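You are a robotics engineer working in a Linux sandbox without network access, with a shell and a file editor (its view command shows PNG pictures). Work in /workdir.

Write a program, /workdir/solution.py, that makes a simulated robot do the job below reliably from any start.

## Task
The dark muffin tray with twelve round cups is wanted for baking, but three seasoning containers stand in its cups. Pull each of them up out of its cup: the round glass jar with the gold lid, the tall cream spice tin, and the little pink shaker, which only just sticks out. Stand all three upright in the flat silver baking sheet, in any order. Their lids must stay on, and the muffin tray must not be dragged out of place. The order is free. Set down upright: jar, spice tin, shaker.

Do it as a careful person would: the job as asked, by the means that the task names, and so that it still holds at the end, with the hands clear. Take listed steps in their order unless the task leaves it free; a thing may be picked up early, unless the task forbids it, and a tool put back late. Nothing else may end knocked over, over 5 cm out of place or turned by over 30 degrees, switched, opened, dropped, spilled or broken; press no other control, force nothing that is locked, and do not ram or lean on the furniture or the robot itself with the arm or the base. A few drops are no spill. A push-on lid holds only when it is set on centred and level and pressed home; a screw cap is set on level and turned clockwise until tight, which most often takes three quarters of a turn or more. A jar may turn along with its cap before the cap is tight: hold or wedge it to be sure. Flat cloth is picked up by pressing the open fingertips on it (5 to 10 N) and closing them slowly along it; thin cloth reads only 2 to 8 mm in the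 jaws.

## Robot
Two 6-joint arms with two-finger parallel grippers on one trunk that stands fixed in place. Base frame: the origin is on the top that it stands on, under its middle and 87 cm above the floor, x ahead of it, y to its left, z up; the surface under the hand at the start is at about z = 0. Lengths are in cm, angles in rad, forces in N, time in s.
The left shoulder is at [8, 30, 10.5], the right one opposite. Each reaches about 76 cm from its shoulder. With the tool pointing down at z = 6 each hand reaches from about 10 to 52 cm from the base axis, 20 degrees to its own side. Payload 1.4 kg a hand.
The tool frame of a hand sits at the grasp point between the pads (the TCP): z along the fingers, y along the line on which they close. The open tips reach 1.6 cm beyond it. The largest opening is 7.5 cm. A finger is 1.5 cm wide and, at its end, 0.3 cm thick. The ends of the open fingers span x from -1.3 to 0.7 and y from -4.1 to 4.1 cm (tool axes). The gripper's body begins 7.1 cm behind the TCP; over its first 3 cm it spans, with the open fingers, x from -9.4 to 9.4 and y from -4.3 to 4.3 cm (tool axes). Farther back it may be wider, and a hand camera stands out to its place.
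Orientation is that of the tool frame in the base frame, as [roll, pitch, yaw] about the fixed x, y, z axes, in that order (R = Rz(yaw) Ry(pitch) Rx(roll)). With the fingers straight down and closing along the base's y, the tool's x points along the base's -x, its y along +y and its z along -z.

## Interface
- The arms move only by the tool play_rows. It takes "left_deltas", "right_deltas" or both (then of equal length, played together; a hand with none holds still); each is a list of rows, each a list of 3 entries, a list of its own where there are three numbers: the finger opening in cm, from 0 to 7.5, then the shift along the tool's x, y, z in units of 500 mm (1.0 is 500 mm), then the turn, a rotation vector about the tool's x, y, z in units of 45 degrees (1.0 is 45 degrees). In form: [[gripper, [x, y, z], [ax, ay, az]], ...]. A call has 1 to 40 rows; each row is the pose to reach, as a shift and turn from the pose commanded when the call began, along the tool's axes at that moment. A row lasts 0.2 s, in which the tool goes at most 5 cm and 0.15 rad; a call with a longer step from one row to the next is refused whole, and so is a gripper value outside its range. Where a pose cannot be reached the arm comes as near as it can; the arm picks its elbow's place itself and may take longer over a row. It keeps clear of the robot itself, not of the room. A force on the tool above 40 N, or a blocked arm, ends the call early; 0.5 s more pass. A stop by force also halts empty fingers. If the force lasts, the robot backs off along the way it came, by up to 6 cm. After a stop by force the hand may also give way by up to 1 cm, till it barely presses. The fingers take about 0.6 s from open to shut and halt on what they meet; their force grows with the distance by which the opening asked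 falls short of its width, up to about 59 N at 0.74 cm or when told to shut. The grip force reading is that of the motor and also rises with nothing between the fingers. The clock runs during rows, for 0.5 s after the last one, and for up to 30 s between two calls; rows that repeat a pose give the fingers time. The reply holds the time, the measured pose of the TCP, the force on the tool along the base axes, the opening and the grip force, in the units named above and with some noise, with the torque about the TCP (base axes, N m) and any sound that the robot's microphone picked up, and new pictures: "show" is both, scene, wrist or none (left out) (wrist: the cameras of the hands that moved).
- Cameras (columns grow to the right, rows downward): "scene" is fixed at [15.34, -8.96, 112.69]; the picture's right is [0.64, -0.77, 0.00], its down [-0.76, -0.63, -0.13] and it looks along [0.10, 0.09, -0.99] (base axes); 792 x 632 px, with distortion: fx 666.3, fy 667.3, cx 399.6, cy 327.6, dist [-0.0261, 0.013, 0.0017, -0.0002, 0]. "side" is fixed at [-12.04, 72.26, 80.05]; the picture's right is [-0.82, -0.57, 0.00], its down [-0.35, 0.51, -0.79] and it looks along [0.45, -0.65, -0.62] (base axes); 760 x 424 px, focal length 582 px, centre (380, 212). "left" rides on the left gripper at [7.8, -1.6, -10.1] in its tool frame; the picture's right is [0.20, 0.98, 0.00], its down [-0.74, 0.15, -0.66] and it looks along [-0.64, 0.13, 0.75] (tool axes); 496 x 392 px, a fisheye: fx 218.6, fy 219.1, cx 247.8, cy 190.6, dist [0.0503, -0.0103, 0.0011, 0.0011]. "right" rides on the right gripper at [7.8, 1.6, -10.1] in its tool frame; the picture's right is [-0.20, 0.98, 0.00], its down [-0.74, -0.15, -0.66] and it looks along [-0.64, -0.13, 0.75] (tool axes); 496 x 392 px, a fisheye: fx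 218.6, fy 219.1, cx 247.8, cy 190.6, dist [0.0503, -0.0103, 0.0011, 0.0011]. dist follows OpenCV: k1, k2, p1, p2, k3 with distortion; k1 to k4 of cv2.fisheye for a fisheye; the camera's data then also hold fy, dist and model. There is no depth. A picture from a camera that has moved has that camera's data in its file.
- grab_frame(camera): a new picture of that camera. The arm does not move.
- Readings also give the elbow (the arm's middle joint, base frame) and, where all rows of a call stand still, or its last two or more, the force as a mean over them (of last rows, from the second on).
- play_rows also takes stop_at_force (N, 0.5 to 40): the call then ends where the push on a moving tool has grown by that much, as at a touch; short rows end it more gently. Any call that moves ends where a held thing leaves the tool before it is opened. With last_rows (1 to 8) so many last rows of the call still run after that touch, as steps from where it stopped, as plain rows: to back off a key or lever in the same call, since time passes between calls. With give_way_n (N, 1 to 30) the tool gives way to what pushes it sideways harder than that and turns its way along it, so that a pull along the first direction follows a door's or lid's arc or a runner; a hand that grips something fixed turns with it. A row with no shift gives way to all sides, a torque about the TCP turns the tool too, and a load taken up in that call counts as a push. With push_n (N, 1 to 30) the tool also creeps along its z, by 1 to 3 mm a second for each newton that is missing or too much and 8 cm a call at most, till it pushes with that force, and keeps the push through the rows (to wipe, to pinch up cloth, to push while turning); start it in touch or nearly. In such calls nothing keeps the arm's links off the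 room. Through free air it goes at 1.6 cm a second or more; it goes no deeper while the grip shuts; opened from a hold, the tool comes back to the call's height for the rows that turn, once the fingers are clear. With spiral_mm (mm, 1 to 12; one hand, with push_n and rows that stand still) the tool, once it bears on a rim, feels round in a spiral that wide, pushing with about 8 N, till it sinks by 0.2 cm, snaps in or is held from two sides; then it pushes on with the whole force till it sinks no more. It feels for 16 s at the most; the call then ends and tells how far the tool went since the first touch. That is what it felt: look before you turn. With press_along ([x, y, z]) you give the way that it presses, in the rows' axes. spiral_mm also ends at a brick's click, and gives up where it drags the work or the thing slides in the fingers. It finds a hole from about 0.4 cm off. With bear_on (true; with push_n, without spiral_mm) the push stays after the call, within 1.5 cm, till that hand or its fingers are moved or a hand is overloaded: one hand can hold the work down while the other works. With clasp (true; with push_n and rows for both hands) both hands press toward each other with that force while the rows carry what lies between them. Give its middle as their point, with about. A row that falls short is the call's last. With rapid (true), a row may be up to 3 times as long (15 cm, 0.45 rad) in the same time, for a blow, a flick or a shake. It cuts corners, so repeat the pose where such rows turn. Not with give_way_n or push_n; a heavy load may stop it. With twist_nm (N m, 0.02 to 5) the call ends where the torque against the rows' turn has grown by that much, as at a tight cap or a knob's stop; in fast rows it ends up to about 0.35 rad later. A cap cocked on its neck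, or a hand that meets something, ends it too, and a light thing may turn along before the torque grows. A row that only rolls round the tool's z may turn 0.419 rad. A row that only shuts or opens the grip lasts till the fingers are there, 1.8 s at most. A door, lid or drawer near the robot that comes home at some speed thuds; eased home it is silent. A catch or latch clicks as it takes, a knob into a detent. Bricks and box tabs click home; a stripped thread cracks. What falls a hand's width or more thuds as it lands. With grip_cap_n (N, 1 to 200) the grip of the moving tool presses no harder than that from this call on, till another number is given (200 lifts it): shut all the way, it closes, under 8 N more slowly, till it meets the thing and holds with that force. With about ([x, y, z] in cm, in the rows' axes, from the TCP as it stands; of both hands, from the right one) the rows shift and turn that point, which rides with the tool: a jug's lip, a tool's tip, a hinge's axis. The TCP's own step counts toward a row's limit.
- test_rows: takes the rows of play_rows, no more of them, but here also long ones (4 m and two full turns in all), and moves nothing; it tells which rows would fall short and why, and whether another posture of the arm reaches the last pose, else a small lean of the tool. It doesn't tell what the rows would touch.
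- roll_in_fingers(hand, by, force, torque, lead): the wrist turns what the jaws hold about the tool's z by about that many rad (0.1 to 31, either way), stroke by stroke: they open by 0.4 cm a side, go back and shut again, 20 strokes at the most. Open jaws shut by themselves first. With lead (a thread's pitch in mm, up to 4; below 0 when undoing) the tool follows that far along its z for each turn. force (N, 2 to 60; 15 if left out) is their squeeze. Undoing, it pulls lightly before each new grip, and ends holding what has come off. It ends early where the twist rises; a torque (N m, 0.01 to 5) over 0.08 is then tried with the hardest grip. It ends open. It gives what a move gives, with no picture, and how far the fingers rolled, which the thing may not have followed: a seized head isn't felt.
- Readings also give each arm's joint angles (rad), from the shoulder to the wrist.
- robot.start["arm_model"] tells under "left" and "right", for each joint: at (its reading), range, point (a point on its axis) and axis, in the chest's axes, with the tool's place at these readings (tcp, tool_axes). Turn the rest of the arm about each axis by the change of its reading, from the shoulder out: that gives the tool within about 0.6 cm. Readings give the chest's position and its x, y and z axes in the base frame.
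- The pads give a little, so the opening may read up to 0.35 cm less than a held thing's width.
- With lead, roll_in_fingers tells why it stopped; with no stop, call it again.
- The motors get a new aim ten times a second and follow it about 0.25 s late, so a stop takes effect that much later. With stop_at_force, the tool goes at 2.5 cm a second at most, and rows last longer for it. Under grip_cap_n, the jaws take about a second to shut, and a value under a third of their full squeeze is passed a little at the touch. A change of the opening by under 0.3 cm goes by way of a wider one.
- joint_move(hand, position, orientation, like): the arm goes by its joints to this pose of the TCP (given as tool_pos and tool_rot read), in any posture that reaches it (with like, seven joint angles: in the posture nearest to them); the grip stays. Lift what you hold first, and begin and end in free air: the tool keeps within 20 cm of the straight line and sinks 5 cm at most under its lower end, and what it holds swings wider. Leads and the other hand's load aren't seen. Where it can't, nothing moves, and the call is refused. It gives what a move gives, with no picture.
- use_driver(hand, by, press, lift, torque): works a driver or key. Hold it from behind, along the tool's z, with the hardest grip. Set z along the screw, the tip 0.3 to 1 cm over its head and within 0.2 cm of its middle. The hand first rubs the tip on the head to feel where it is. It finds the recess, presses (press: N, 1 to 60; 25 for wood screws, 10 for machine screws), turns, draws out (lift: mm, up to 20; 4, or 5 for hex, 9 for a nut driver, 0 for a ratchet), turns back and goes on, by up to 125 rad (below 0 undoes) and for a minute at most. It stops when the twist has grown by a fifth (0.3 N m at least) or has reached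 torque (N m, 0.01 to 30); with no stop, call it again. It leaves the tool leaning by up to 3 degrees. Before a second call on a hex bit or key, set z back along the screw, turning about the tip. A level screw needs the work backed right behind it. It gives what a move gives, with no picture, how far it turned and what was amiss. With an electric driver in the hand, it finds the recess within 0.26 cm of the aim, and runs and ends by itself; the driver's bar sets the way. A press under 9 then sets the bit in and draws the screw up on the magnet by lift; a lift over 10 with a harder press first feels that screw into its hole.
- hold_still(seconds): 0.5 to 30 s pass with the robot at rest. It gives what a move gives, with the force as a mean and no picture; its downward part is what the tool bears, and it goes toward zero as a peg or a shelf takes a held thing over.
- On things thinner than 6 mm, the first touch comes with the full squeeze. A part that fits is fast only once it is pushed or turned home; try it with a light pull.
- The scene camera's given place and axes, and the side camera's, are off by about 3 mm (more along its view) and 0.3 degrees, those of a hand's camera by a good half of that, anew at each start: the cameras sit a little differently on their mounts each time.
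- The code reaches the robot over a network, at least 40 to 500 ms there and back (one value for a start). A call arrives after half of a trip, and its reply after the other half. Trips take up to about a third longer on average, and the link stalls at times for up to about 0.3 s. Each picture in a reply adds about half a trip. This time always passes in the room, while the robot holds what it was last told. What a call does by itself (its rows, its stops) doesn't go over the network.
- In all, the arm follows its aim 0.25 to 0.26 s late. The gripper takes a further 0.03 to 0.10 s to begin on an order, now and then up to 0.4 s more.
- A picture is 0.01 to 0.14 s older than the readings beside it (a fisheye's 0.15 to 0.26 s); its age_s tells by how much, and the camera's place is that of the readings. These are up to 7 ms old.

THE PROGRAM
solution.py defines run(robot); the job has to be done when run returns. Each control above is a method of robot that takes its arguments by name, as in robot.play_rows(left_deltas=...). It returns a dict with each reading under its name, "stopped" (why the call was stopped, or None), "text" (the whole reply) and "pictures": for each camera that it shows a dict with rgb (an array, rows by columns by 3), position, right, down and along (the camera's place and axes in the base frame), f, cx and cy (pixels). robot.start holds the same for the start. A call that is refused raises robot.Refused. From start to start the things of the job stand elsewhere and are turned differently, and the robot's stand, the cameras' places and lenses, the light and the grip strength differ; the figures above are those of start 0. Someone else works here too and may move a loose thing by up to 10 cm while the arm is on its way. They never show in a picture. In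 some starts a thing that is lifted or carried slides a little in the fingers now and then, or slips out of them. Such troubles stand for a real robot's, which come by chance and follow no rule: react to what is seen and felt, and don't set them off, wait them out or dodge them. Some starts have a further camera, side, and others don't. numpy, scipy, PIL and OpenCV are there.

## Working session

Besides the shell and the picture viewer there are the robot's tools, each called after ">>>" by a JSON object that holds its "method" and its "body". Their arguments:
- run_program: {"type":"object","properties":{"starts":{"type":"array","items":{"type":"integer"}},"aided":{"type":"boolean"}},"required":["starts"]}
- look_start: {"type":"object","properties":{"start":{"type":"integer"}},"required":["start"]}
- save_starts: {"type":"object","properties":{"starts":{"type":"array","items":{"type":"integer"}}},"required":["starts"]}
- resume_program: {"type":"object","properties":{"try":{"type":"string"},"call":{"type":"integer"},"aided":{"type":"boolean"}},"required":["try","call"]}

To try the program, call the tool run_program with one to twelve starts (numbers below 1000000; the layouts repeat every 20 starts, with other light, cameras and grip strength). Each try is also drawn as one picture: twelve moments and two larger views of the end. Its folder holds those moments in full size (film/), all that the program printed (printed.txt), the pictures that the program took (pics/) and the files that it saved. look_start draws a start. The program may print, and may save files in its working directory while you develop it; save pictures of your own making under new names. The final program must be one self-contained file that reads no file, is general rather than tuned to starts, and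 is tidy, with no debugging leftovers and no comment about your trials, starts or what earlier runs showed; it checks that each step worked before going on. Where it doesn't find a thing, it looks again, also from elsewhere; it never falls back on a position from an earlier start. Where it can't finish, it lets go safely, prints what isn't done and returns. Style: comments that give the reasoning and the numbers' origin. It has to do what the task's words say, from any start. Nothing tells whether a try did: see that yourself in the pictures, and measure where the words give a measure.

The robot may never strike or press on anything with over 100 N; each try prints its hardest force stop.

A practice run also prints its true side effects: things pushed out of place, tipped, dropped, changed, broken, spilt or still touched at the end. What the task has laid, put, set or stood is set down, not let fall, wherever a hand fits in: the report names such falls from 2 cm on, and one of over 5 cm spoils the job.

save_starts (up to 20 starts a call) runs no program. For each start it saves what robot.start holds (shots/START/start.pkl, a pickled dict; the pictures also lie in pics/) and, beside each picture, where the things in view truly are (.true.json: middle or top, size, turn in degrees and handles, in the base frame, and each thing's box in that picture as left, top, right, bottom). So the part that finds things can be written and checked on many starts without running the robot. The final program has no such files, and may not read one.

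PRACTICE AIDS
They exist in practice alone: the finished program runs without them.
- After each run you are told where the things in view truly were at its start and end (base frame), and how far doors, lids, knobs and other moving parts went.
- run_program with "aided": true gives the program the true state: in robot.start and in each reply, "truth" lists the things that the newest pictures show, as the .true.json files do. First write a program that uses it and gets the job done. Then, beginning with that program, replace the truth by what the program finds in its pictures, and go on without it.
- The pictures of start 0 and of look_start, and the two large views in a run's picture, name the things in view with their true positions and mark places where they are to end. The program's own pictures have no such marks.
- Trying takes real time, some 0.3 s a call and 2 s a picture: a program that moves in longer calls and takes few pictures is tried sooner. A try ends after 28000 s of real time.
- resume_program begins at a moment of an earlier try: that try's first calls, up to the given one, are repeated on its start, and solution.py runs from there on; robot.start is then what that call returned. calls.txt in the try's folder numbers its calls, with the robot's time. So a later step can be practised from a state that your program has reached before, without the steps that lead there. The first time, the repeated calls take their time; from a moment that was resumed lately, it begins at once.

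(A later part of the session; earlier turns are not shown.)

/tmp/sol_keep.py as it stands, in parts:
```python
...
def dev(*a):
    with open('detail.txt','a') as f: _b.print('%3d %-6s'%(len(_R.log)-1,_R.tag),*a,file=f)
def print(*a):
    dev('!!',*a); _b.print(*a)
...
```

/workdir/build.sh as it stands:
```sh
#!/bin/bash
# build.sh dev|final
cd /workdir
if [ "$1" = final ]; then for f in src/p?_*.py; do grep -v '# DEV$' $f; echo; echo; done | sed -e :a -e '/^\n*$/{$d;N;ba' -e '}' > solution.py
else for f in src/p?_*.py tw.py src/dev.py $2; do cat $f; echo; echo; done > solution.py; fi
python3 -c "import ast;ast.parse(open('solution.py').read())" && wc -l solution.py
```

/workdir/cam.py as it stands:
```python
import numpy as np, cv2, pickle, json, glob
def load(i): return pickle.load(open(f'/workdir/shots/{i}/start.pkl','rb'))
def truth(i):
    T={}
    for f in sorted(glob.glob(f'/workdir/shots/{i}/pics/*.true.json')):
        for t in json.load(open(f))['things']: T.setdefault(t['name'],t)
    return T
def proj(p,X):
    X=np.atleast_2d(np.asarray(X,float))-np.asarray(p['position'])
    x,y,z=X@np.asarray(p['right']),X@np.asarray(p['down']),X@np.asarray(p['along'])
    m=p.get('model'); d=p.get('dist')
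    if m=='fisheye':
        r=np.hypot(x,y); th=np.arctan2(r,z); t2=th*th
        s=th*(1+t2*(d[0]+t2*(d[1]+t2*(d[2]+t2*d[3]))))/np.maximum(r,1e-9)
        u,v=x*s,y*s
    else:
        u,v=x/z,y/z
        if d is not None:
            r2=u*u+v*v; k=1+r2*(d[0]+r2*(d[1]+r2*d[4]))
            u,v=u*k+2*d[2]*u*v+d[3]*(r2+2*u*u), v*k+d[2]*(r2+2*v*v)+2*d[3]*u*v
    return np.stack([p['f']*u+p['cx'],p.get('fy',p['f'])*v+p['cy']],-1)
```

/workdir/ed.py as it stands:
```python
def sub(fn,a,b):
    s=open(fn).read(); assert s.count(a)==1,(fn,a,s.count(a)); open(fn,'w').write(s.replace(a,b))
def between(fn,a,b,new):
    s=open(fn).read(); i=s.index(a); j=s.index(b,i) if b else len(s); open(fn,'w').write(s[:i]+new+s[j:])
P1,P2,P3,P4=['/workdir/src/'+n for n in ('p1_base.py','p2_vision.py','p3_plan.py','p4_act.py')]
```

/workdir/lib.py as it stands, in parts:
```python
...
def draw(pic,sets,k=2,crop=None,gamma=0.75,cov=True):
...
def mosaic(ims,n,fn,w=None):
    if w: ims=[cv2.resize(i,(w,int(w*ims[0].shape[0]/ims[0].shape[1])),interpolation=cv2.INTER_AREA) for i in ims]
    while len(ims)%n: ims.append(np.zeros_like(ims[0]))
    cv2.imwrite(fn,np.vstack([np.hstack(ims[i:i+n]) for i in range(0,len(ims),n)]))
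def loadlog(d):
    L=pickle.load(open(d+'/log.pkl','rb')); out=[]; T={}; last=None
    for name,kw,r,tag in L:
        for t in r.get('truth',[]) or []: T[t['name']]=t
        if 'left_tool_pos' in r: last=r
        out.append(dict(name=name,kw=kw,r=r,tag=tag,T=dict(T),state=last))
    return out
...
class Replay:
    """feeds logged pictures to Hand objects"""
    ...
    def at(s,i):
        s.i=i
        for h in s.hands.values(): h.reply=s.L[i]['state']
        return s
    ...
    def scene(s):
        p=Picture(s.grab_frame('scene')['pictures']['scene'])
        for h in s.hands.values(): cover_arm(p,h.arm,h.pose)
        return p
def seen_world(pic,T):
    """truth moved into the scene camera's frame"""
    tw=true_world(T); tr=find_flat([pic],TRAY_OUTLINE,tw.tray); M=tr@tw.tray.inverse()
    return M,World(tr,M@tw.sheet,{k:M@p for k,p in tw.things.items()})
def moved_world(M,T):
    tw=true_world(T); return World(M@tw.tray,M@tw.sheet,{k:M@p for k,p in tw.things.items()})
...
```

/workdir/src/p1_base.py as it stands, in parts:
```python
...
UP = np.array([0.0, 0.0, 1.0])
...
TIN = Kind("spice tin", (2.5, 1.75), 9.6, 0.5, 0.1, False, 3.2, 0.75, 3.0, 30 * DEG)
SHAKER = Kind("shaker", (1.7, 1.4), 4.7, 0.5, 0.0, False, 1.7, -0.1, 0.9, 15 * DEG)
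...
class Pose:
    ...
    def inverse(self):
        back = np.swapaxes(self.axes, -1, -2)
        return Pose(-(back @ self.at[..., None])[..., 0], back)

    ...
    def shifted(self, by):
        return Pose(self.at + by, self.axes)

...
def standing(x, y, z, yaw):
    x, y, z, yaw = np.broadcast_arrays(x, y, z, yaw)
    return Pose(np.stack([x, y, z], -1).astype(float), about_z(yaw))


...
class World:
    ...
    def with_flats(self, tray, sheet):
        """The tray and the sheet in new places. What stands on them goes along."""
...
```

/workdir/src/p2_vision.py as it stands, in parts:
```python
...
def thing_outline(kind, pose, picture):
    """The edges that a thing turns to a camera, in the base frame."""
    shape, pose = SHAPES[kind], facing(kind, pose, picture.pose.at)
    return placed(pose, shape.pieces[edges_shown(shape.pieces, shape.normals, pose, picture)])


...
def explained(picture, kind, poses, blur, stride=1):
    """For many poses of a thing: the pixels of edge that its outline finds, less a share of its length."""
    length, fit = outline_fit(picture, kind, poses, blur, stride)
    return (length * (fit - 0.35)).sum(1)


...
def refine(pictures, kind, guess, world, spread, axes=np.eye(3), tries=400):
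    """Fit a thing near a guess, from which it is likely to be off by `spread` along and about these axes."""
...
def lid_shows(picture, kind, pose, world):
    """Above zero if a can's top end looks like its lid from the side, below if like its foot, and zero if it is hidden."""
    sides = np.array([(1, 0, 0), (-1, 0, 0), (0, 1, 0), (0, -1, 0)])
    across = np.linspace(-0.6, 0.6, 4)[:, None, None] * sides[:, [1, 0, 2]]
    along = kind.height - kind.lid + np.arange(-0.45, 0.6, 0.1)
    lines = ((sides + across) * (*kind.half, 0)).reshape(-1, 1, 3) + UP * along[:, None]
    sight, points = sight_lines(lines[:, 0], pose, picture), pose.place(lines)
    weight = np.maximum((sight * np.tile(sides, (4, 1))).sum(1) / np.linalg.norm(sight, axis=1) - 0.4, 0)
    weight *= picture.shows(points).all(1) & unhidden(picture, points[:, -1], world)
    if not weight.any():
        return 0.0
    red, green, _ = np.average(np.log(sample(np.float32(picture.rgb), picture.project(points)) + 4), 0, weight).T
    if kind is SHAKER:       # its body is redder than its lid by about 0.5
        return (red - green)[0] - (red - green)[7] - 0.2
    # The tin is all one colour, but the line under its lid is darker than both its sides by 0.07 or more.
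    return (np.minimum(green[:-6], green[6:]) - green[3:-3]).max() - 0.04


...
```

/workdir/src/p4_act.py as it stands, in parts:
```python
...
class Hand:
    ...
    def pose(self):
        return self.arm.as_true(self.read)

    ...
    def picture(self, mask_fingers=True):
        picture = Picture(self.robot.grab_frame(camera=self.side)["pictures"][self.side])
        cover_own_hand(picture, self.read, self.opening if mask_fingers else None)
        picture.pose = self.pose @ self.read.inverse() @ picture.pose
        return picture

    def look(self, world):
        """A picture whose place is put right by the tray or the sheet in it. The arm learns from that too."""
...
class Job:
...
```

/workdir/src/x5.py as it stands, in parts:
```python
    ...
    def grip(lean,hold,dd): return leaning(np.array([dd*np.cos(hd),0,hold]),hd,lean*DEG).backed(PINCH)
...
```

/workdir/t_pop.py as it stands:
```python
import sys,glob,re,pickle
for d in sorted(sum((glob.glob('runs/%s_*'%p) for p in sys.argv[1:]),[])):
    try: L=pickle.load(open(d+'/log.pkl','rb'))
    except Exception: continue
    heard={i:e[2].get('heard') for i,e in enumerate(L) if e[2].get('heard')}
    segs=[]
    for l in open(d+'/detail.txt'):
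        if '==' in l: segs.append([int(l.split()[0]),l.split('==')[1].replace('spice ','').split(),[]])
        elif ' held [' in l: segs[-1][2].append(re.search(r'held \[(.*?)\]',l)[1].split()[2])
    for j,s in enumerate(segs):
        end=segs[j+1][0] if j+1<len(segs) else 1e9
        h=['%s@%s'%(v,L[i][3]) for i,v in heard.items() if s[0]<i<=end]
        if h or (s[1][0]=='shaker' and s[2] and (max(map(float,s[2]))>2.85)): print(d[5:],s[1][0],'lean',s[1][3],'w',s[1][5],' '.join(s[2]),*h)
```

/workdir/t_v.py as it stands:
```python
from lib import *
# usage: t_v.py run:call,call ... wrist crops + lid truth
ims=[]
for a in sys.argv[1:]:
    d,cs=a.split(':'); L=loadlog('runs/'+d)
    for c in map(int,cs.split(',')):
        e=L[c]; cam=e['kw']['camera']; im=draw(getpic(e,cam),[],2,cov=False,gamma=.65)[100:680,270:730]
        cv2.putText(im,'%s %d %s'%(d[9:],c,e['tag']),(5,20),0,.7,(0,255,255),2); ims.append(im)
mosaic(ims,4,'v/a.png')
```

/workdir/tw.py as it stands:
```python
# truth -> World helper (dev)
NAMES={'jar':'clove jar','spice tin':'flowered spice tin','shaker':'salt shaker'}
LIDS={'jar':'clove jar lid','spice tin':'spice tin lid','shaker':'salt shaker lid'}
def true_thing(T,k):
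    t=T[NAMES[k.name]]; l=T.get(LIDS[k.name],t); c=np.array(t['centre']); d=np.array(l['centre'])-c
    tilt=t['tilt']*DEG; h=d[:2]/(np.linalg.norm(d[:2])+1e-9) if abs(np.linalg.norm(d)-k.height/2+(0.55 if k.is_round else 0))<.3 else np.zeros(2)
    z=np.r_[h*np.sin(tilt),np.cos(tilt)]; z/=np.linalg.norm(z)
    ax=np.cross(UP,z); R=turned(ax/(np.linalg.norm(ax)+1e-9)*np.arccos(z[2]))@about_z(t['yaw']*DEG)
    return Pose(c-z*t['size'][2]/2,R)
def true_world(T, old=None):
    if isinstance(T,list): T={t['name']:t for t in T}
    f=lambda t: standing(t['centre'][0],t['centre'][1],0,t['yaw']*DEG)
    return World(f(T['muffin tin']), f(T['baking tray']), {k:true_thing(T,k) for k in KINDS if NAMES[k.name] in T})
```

```bash
cd /workdir && python3 - <<'EOF'
from ed import *
sub(P2,'''       # its body is redder than its lid by about 0.5
        return (red - green)[0] - (red - green)[7] - 0.2''','''       # its body is redder than its lid's thin rim by 0.06 or more
        return (red - green)[0] - (red - green)[7] - 0.05''')
EOF
cat > src/x8.py <<'EOF'
# experiment: false beliefs, and a popped lid
_take=Job.take; _n=[0]; _popped=set()
def _t(self,hand,move):
    _n[0]+=1; k=move.kind; w=self.world
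    if _n[0]==1:
        d=w.tray.at-w.things[k].at; d[2]=0; d=np.array([0,8*np.sign(d[1]),0]); w.things[k]=w.things[k].shifted(d); dev('FAKE thing')
    if _n[0]==2:
        self.world=w.with_flats(w.tray@standing(3,4,0,.1),w.sheet); dev('FAKE tray')
    if _n[0]>2 and k is not SHAKER and k not in _popped:
        _popped.add(k); move.grip=move.grip.shifted(UP*(4.2 if k is TIN else 3.6)); move.interim=True; dev('HIGH grip')
    _take(self,hand,move)
    if _n[0] in (3,4):
        d=np.array([-4.,6*np.sign(w.sheet.at[1]),0]); self.world=w.with_flats(w.tray,w.sheet.shifted(d)); move.spot=move.spot.shifted(d); dev('FAKE sheet')
Job.take=_t
EOF
./build.sh dev src/x8.py
```

```text
1800 solution.py
```

>>> {"method": "run_program", "body": {"starts": [140,142,146,149], "aided": true}}

```text
start 140: the program ran to its end; ended at 441 s after 135 calls; force stops 0; side effects: none; picture: runs/023_start140/film.png
truly, at the start (base frame, cm): clove jar middle [21.8, -13.1, 7.9], turned 180.0 degrees; baking sheet top [39.0, 28.7, 0.4], turned 30.0 degrees; flowered spice tin middle [38.3, -21.1, 7.5], turned -180.0 degrees; salt shaker middle [30.0, -5.1, 2.5], turned 180.0 degrees; spice tin lid middle [38.3, -21.1, 12.4], turned -180.0 degrees; baking tray middle [39.0, 28.7, 0.9], turned 30.0 degrees; muffin tin middle [30.0, -17.1, 1.6], turned -90.0 degrees; clove jar lid middle [22.0, -13.1, 12.4], turned 180.0 degrees; salt shaker lid middle [30.0, -5.1, 4.9], turned 180.0 degrees
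truly, at the end (base frame, cm): clove jar middle [37.8, 28.9, 5.3], turned -106.0 degrees; baking sheet top [39.0, 28.7, 0.4], turned 30.0 degrees; flowered spice tin middle [32.5, 19.8, 5.0], turned -119.0 degrees; salt shaker middle [27.7, 27.4, 2.5], turned 123.0 degrees; salt shaker lid middle [27.7, 27.4, 4.9], turned 123.0 degrees; clove jar lid middle [37.8, 28.9, 9.8], turned -106.0 degrees
Trouble: the jar is not where it was.
Trouble: the tray or the sheet has been moved.

start 142: the program ran to its end; ended at 418 s after 173 calls; force stops 0; side effects: none; picture: runs/023_start142/film.png
truly, at the start (base frame, cm): clove jar middle [44.0, 11.0, 7.9], turned 0.0 degrees; baking sheet top [30.9, -26.0, 0.4], turned -100.0 degrees; flowered spice tin middle [27.5, 19.0, 7.5], turned 0.0 degrees; salt shaker middle [35.8, 3.0, 2.5], turned 0.0 degrees; baking tray middle [30.9, -26.0, 0.9], turned -100.0 degrees; spice tin lid middle [27.5, 19.0, 12.4], turned 0.0 degrees; clove jar lid middle [43.8, 11.0, 12.4], turned 0.0 degrees; muffin tin middle [35.8, 15.0, 1.6], turned 90.0 degrees; salt shaker lid middle [35.8, 3.0, 4.9], turned 0.0 degrees
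truly, at the end (base frame, cm): clove jar middle [37.3, -16.9, 5.3], turned -35.0 degrees; baking sheet top [30.9, -26.0, 0.4], turned -100.0 degrees; flowered spice tin middle [26.9, -21.3, 5.0], turned -65.0 degrees; salt shaker middle [25.7, -11.0, 2.5], turned -80.0 degrees; spice tin lid middle [26.9, -21.3, 9.8], turned -65.0 degrees; baking tray middle [30.9, -26.0, 0.9], turned -100.0 degrees
Trouble: the spice tin is not where it was.
Trouble: the tray or the sheet has been moved.
Trouble: the spice tin keeps coming down askew.
Trouble: the spice tin keeps coming down askew.

start 146: the program ran to its end; ended at 402 s after 131 calls; force stops 0; side effects: none; picture: runs/023_start146/film.png
truly, at the start (base frame, cm): clove jar middle [32.4, -6.0, 7.9], turned 180.0 degrees; baking sheet top [36.9, 30.0, 0.4], turned -8.0 degrees; flowered spice tin middle [48.9, -14.0, 7.5], turned -180.0 degrees; salt shaker middle [40.6, 2.0, 2.5], turned 180.0 degrees; baking tray middle [36.9, 30.0, 0.9], turned -8.0 degrees; spice tin lid middle [48.9, -14.0, 12.4], turned -180.0 degrees; muffin tin middle [40.6, -10.0, 1.6], turned -90.0 degrees; clove jar lid middle [32.6, -6.0, 12.4], turned 180.0 degrees; salt shaker lid middle [40.6, 2.0, 4.9], turned 180.0 degrees
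truly, at the end (base frame, cm): clove jar middle [37.8, 30.0, 5.3], turned -134.0 degrees; baking sheet top [36.9, 30.0, 0.4], turned -8.0 degrees; flowered spice tin middle [26.3, 26.9, 5.0], turned -112.0 degrees; salt shaker middle [44.7, 20.9, 2.5], turned -133.0 degrees; spice tin lid middle [26.3, 26.9, 9.8], turned -112.0 degrees; clove jar lid middle [37.8, 30.0, 9.8], turned -134.0 degrees; baking tray middle [36.9, 30.0, 0.9], turned -8.0 degrees
Trouble: the jar is not where it was.
Trouble: the tray or the sheet has been moved.

start 149: the program ran to its end; ended at 416 s after 122 calls; force stops 0; side effects: none; picture: runs/023_start149/film.png
truly, at the start (base frame, cm): clove jar middle [41.9, 11.0, 7.9], turned 0.0 degrees; baking sheet top [33.5, -32.2, 0.4], turned 2.0 degrees; flowered spice tin middle [25.4, 19.0, 7.5], turned 0.0 degrees; salt shaker middle [33.7, 3.0, 2.5], turned 0.0 degrees; baking tray middle [33.5, -32.2, 0.9], turned 2.0 degrees; spice tin lid middle [25.4, 19.0, 12.4], turned 0.0 degrees; clove jar lid middle [41.7, 11.0, 12.4], turned 0.0 degrees; muffin tin middle [33.7, 15.0, 1.6], turned 90.0 degrees; salt shaker lid middle [33.7, 3.0, 4.9], turned 0.0 degrees
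truly, at the end (base frame, cm): clove jar middle [35.6, -28.3, 5.3], turned -111.0 degrees; baking sheet top [33.5, -32.2, 0.4], turned 2.0 degrees; flowered spice tin middle [20.5, -26.3, 5.0], turned -91.0 degrees; salt shaker middle [26.5, -34.0, 2.5], turned -38.0 degrees; salt shaker lid middle [26.5, -34.0, 4.9], turned -38.0 degrees; spice tin lid middle [20.5, -26.3, 9.8], turned -91.0 degrees; clove jar lid middle [35.6, -28.3, 9.8], turned -111.0 degrees; baking tray middle [33.5, -32.2, 0.9], turned 2.0 degrees
Trouble: the jar is not where it was.
Trouble: the tray or the sheet has been moved.
Trouble: the right hand was stopped: stopped in row 5 (right hand): the held thing left the tool; the commanded pose is now the measured one.
```

```bash
cd /workdir && python3 t_pop.py 023 | cut -c1-200; grep -h " press " runs/023_*/detail.txt | cut -c1-110 | head -14; sed -n '/HIGH/,/askew/p' runs/023_start142/detail.txt | grep "held\|spot\|!!\|FAKE" | cut -c1-110 | head -12;  sed -n '/HIGH/,$p' runs/023_start149/detail.txt | grep -B3 -A3 "left the tool" | cut -c1-140 | head -9
```

```text
 26 grip   FAKE sheet
 28 lift   held [-1.1  0.2  8. ] tilt 0 TRUE d[-0.1 -0.1  0.2] ang 0 (tilt 0)
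 28 carry  new spot [31.8 15.5  3.3] 0
 30 carry  held [-0.9  0.2  8. ] tilt 0 TRUE d[-0.3  0.1  0.2] ang 0 (tilt 0)
 31 carry  new spot [31.7 15.5  3.3] 0
 33 carry  held [-0.9  0.2  8. ] tilt 0 TRUE d[-0.3  0.1  0.2] ang 0 (tilt 0)
 41 down   held [-0.6  0.2  8. ] tilt 0 TRUE d[-0.6  0.3  0.2] ang 0 (tilt 0)
 53 grip   FAKE sheet
 55 lift   held [-0.8  0.2  4.2] tilt 0 TRUE d[-0.8  0.4  0.9] ang 8 (tilt 8)
 57 carry  held [-0.7  0.2  4.3] tilt 0 TRUE d[-0.5  0.7  1.3] ang 11 (tilt 10)
 59 carry  held [-0.5  0.2  4.6] tilt 0 TRUE d[-0.4  0.9  2. ] ang 15 (tilt 14)
 60 carry  new spot [ 27.1 -20.6   0.4] 0
 25 grip   FAKE sheet
 26 lift   r t155 [41.6 11.4 14.3] err [ 0.13 -0.18 -0.07] 0.4 F [3.9, 3.9, 2.9] op 5.98 g 58.7  
 27 lift   held [-0.1  0.3 11. ] tilt 1 TRUE d[-0.4 -0.2  0.1] ang 1 (tilt 2)
 28 lift   r t158 [41.7 11.6 16.9] err [0.07 0.18 0.22] 0.4 F [-0.5, -1.0, -0.7] op 0.0 g 41.6 stopped in row 5 (right hand): the held thing
 28 lift   !! Trouble: the right hand was stopped: stopped in row 5 (right hand): the held thing left the tool; the commanded pose is now th
 29 back   r t160 [41.7 11.6 16.7] err [-0.02 -0.02 -0.14] 0.2 F [1.5, 1.4, 0.8] op 7.5 g 0.1  
 30 back   r t163 [37.6  6.3 23.9] err [ 0.14  0.09 -0.11] 0.4 F [0.4, 1.7, 0.4] op 7.5 g 0.0  
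 31 survey r t171 [ 11.1 -57.7  23.1] err [ 0.26 -0.05  0.11] 0.9 F [-0.5, 1.3, -1.0] op 7.5 g 0.2  
```

```bash
cd /workdir && sed -n '/^ 4[0-9] survey ==/,/askew/p' runs/023_start142/detail.txt | grep "==\|held\|thing q\|grip " | cut -c1-125 | head -14; python3 t_v.py 023_start142:55,59,67,71 2>&1 | tail -1
```

```text
 45 survey == spice tin left lean 30 w 3.5 
 48 pre    thing q 0.21 TRUE d[-0.2  0.   0.2] ang 1 (tilt 0)
 50 mid    thing q 0.28 TRUE d[-0.5  0.2  0.2] ang 0 (tilt 0)
 53 grip   l t195 [31.1 15.8  7.4] err [ 0.01 -0.04 -0.07] 0.3 F [-1.0, 0.7, -0.4] op 3.43 g 59.2  
 53 grip   FAKE sheet
 55 lift   held [-0.8  0.2  4.2] tilt 0 TRUE d[-0.8  0.4  0.9] ang 8 (tilt 8)
 57 carry  held [-0.7  0.2  4.3] tilt 0 TRUE d[-0.5  0.7  1.3] ang 11 (tilt 10)
 59 carry  held [-0.5  0.2  4.6] tilt 0 TRUE d[-0.4  0.9  2. ] ang 15 (tilt 14)
 62 carry  held [-0.7  0.2  4.9] tilt 3 TRUE d[-0.   0.8  1.7] ang 19 (tilt 15)
 67 down   held [-1.   0.1  5. ] tilt 3 TRUE d[0.  0.6 1.3] ang 16 (tilt 12)
 69 lift   held [-1.   0.1  5. ] tilt 1 TRUE d[0.1 0.6 1.5] ang 16 (tilt 15)
 71 carry  held [-1.   0.2  5.1] tilt 0 TRUE d[0.2 0.5 1.6] ang 16 (tilt 16)
 76 down   held [-1.1  0.2  5.1] tilt 0 TRUE d[0.1 0.5 1.3] ang 15 (tilt 14)
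 78 lift   held [-1.1  0.2  5.1] tilt 1 TRUE d[0.2 0.5 1.5] ang 15 (tilt 16)
```

```bash
cd /workdir && python3 - <<'EOF'
from lib import *
L=loadlog('runs/023_start142'); R=Replay(L); M=None; k=TIN; ims=[]
for i,e in enumerate(L[:72]):
    if e['name']!='grab_frame': continue
    R.at(i); cam=e['kw']['camera']
    if cam=='scene':
        if M is None: M,_=seen_world(R.scene(),e['T'])
    elif e['tag'] in ('over','pre','mid'): R.hands[cam].look(moved_world(M,e['T']))
    elif i in (55,59,71):
        h=R.hands[cam]; pic=h.picture(mask_fingers=False); w=moved_world(M,e['T']); t=w.things[k]
        print(i,np.round((t.inverse()@h.pose).at,1),'true explained',explained(pic,k,t[None],.8), explained(pic,k,refine([pic],k,t,w,(.25,.25,.2,.03,.03,.03)).pose[None],.8))
        ims.append(draw(pic,[(thing_outline(k,t,pic),(0,0,255))],2,cov=False,gamma=.65)[60:640,270:730])
mosaic(ims,3,'v/a.png')
EOF
```

```text
55 [-1.8  0.1  4.8] true explained [36.19299084] [184.43549462]
59 [-1.9  0.4  6.1] true explained [-66.71092238] [-14.28837593]
71 [-1.9  0.6  6.2] true explained [-116.15025629] [29.9355385]
```

View /workdir/v/a.png

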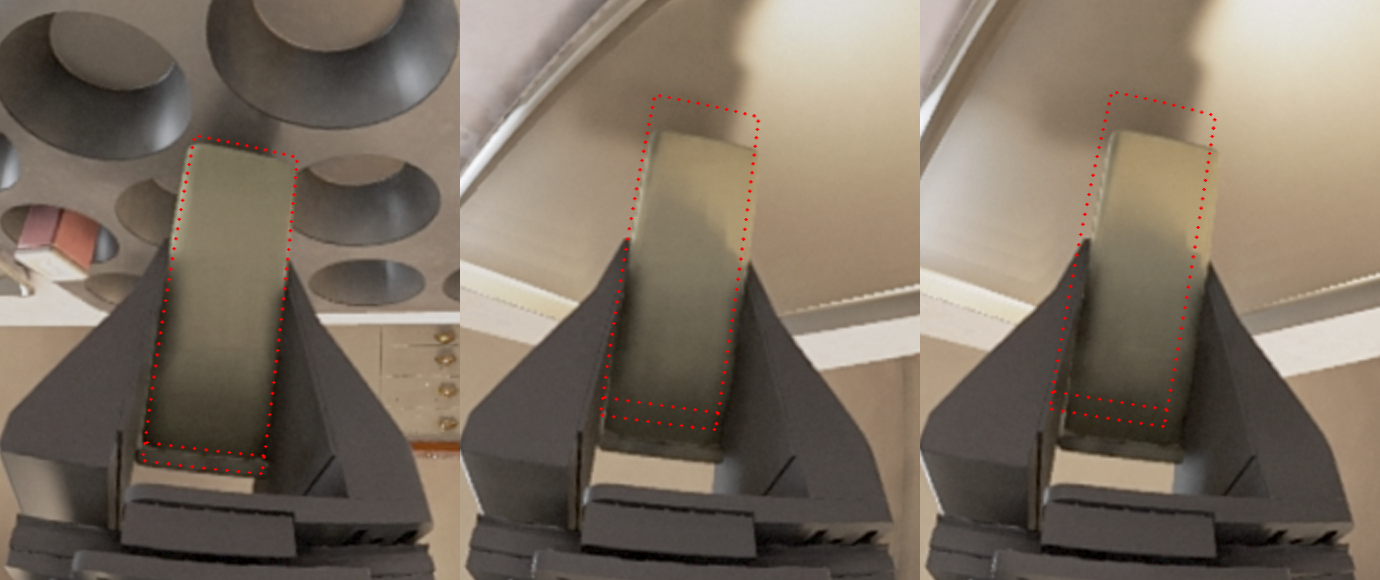

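```bash
cd /workdir && ls && cat build.sh && wc -l src/*.py && diff <(cat keep/src_018/p4_act.py) src/p4_act.py | head -50
```

```text
build.sh
cam.py
dh
ds
ed.py
err.pkl
keep
kin.py
lib.py
mk_cases.py
mk_held.py
mk_scene.py
pics
rd.py
rs.py
runs
shots
solution.py
src
start0
summ.py
t_39.py
t_arm.py
t_ch.py
t_col.py
t_col2.py
t_deep.py
t_e.py
t_e2.py
t_e3.py
t_err.py
t_err2.py
t_err3.py
t_fa.py
t_fb.py
t_feat.py
t_ft.py
t_gate.py
t_h.py
t_hb.py
t_ih.py
t_inset.py
t_lid.py
t_lid2.py
t_ly.py
t_ly2.py
t_ly3.py
t_o.py
t_pad.py
t_par.py
t_plan.py
t_plan2.py
t_pop.py
t_pre.py
t_s.py
t_sc.py
t_set.py
t_sh.py
t_sh2.py
t_short.py
t_slide.py
t_snd.py
t_td.py
t_v.py
t_w.py
t_x5.py
tw.py
v
#!/bin/bash
# build.sh dev|final
cd /workdir
if [ "$1" = final ]; then for f in src/p?_*.py; do grep -v '# DEV$' $f; echo; echo; done | sed -e :a -e '/^\n*$/{$d;N;ba' -e '}' > solution.py
else for f in src/p?_*.py tw.py src/dev.py $2; do cat $f; echo; echo; done > solution.py; fi
python3 -c "import ast;ast.parse(open('solution.py').read())" && wc -l solution.py
    35 src/dev.py
   367 src/p1_base.py
   596 src/p2_vision.py
   289 src/p3_plan.py
   472 src/p4_act.py
    19 src/rec.py
   104 src/x1.py
    25 src/x2.py
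    32 src/x3.py
    52 src/x4.py
    38 src/x5.py
    18 src/x6.py
    19 src/x7.py
    14 src/x8.py
  2080 total
377c377
<         """The last resort: lower the thing as it is onto whatever is below, so that it does not fall."""
---
>         """Bring the thing as it is to just over whatever is below, so that it does not fall."""
379,380c379,380
<         move.spot = let_down(move.kind, middle_of(move.kind, pose), self.world)
<         self.lower(hand, move)
---
>         rest = let_down(move.kind, middle_of(move.kind, pose), self.world)
>         hand.follow(hand.pose.shifted(rest.at + UP * HOVER - pose.at), GENTLE)
410c410,411
<             for set_down in (self.stand, self.stand_nearby, self.lay_down):
---
>             steps = (self.stand, self.stand_nearby) if tilt_of(move.spot) < STANDS else (self.carry,)
>             for step in (*steps, self.lay_down):
413c414
<                         set_down(hand, move)
---
>                         step(hand, move)
427c428
<         """The first move of the best plan. A thing that no arm can take all the way goes part of it."""
---
>         """The first move of the best plan. A thing that no arm can take all the way goes part of it, or is turned round."""
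430a432,434
>         toppled = [kind for kind in kinds if tilt_of(self.world.things[kind]) > STANDS]
>         moves = moves or sorted((move for kind in toppled for arm in arms for move in turning_moves(arm, kind, self.world)),
>                                 key=lambda move: move.cost)
```

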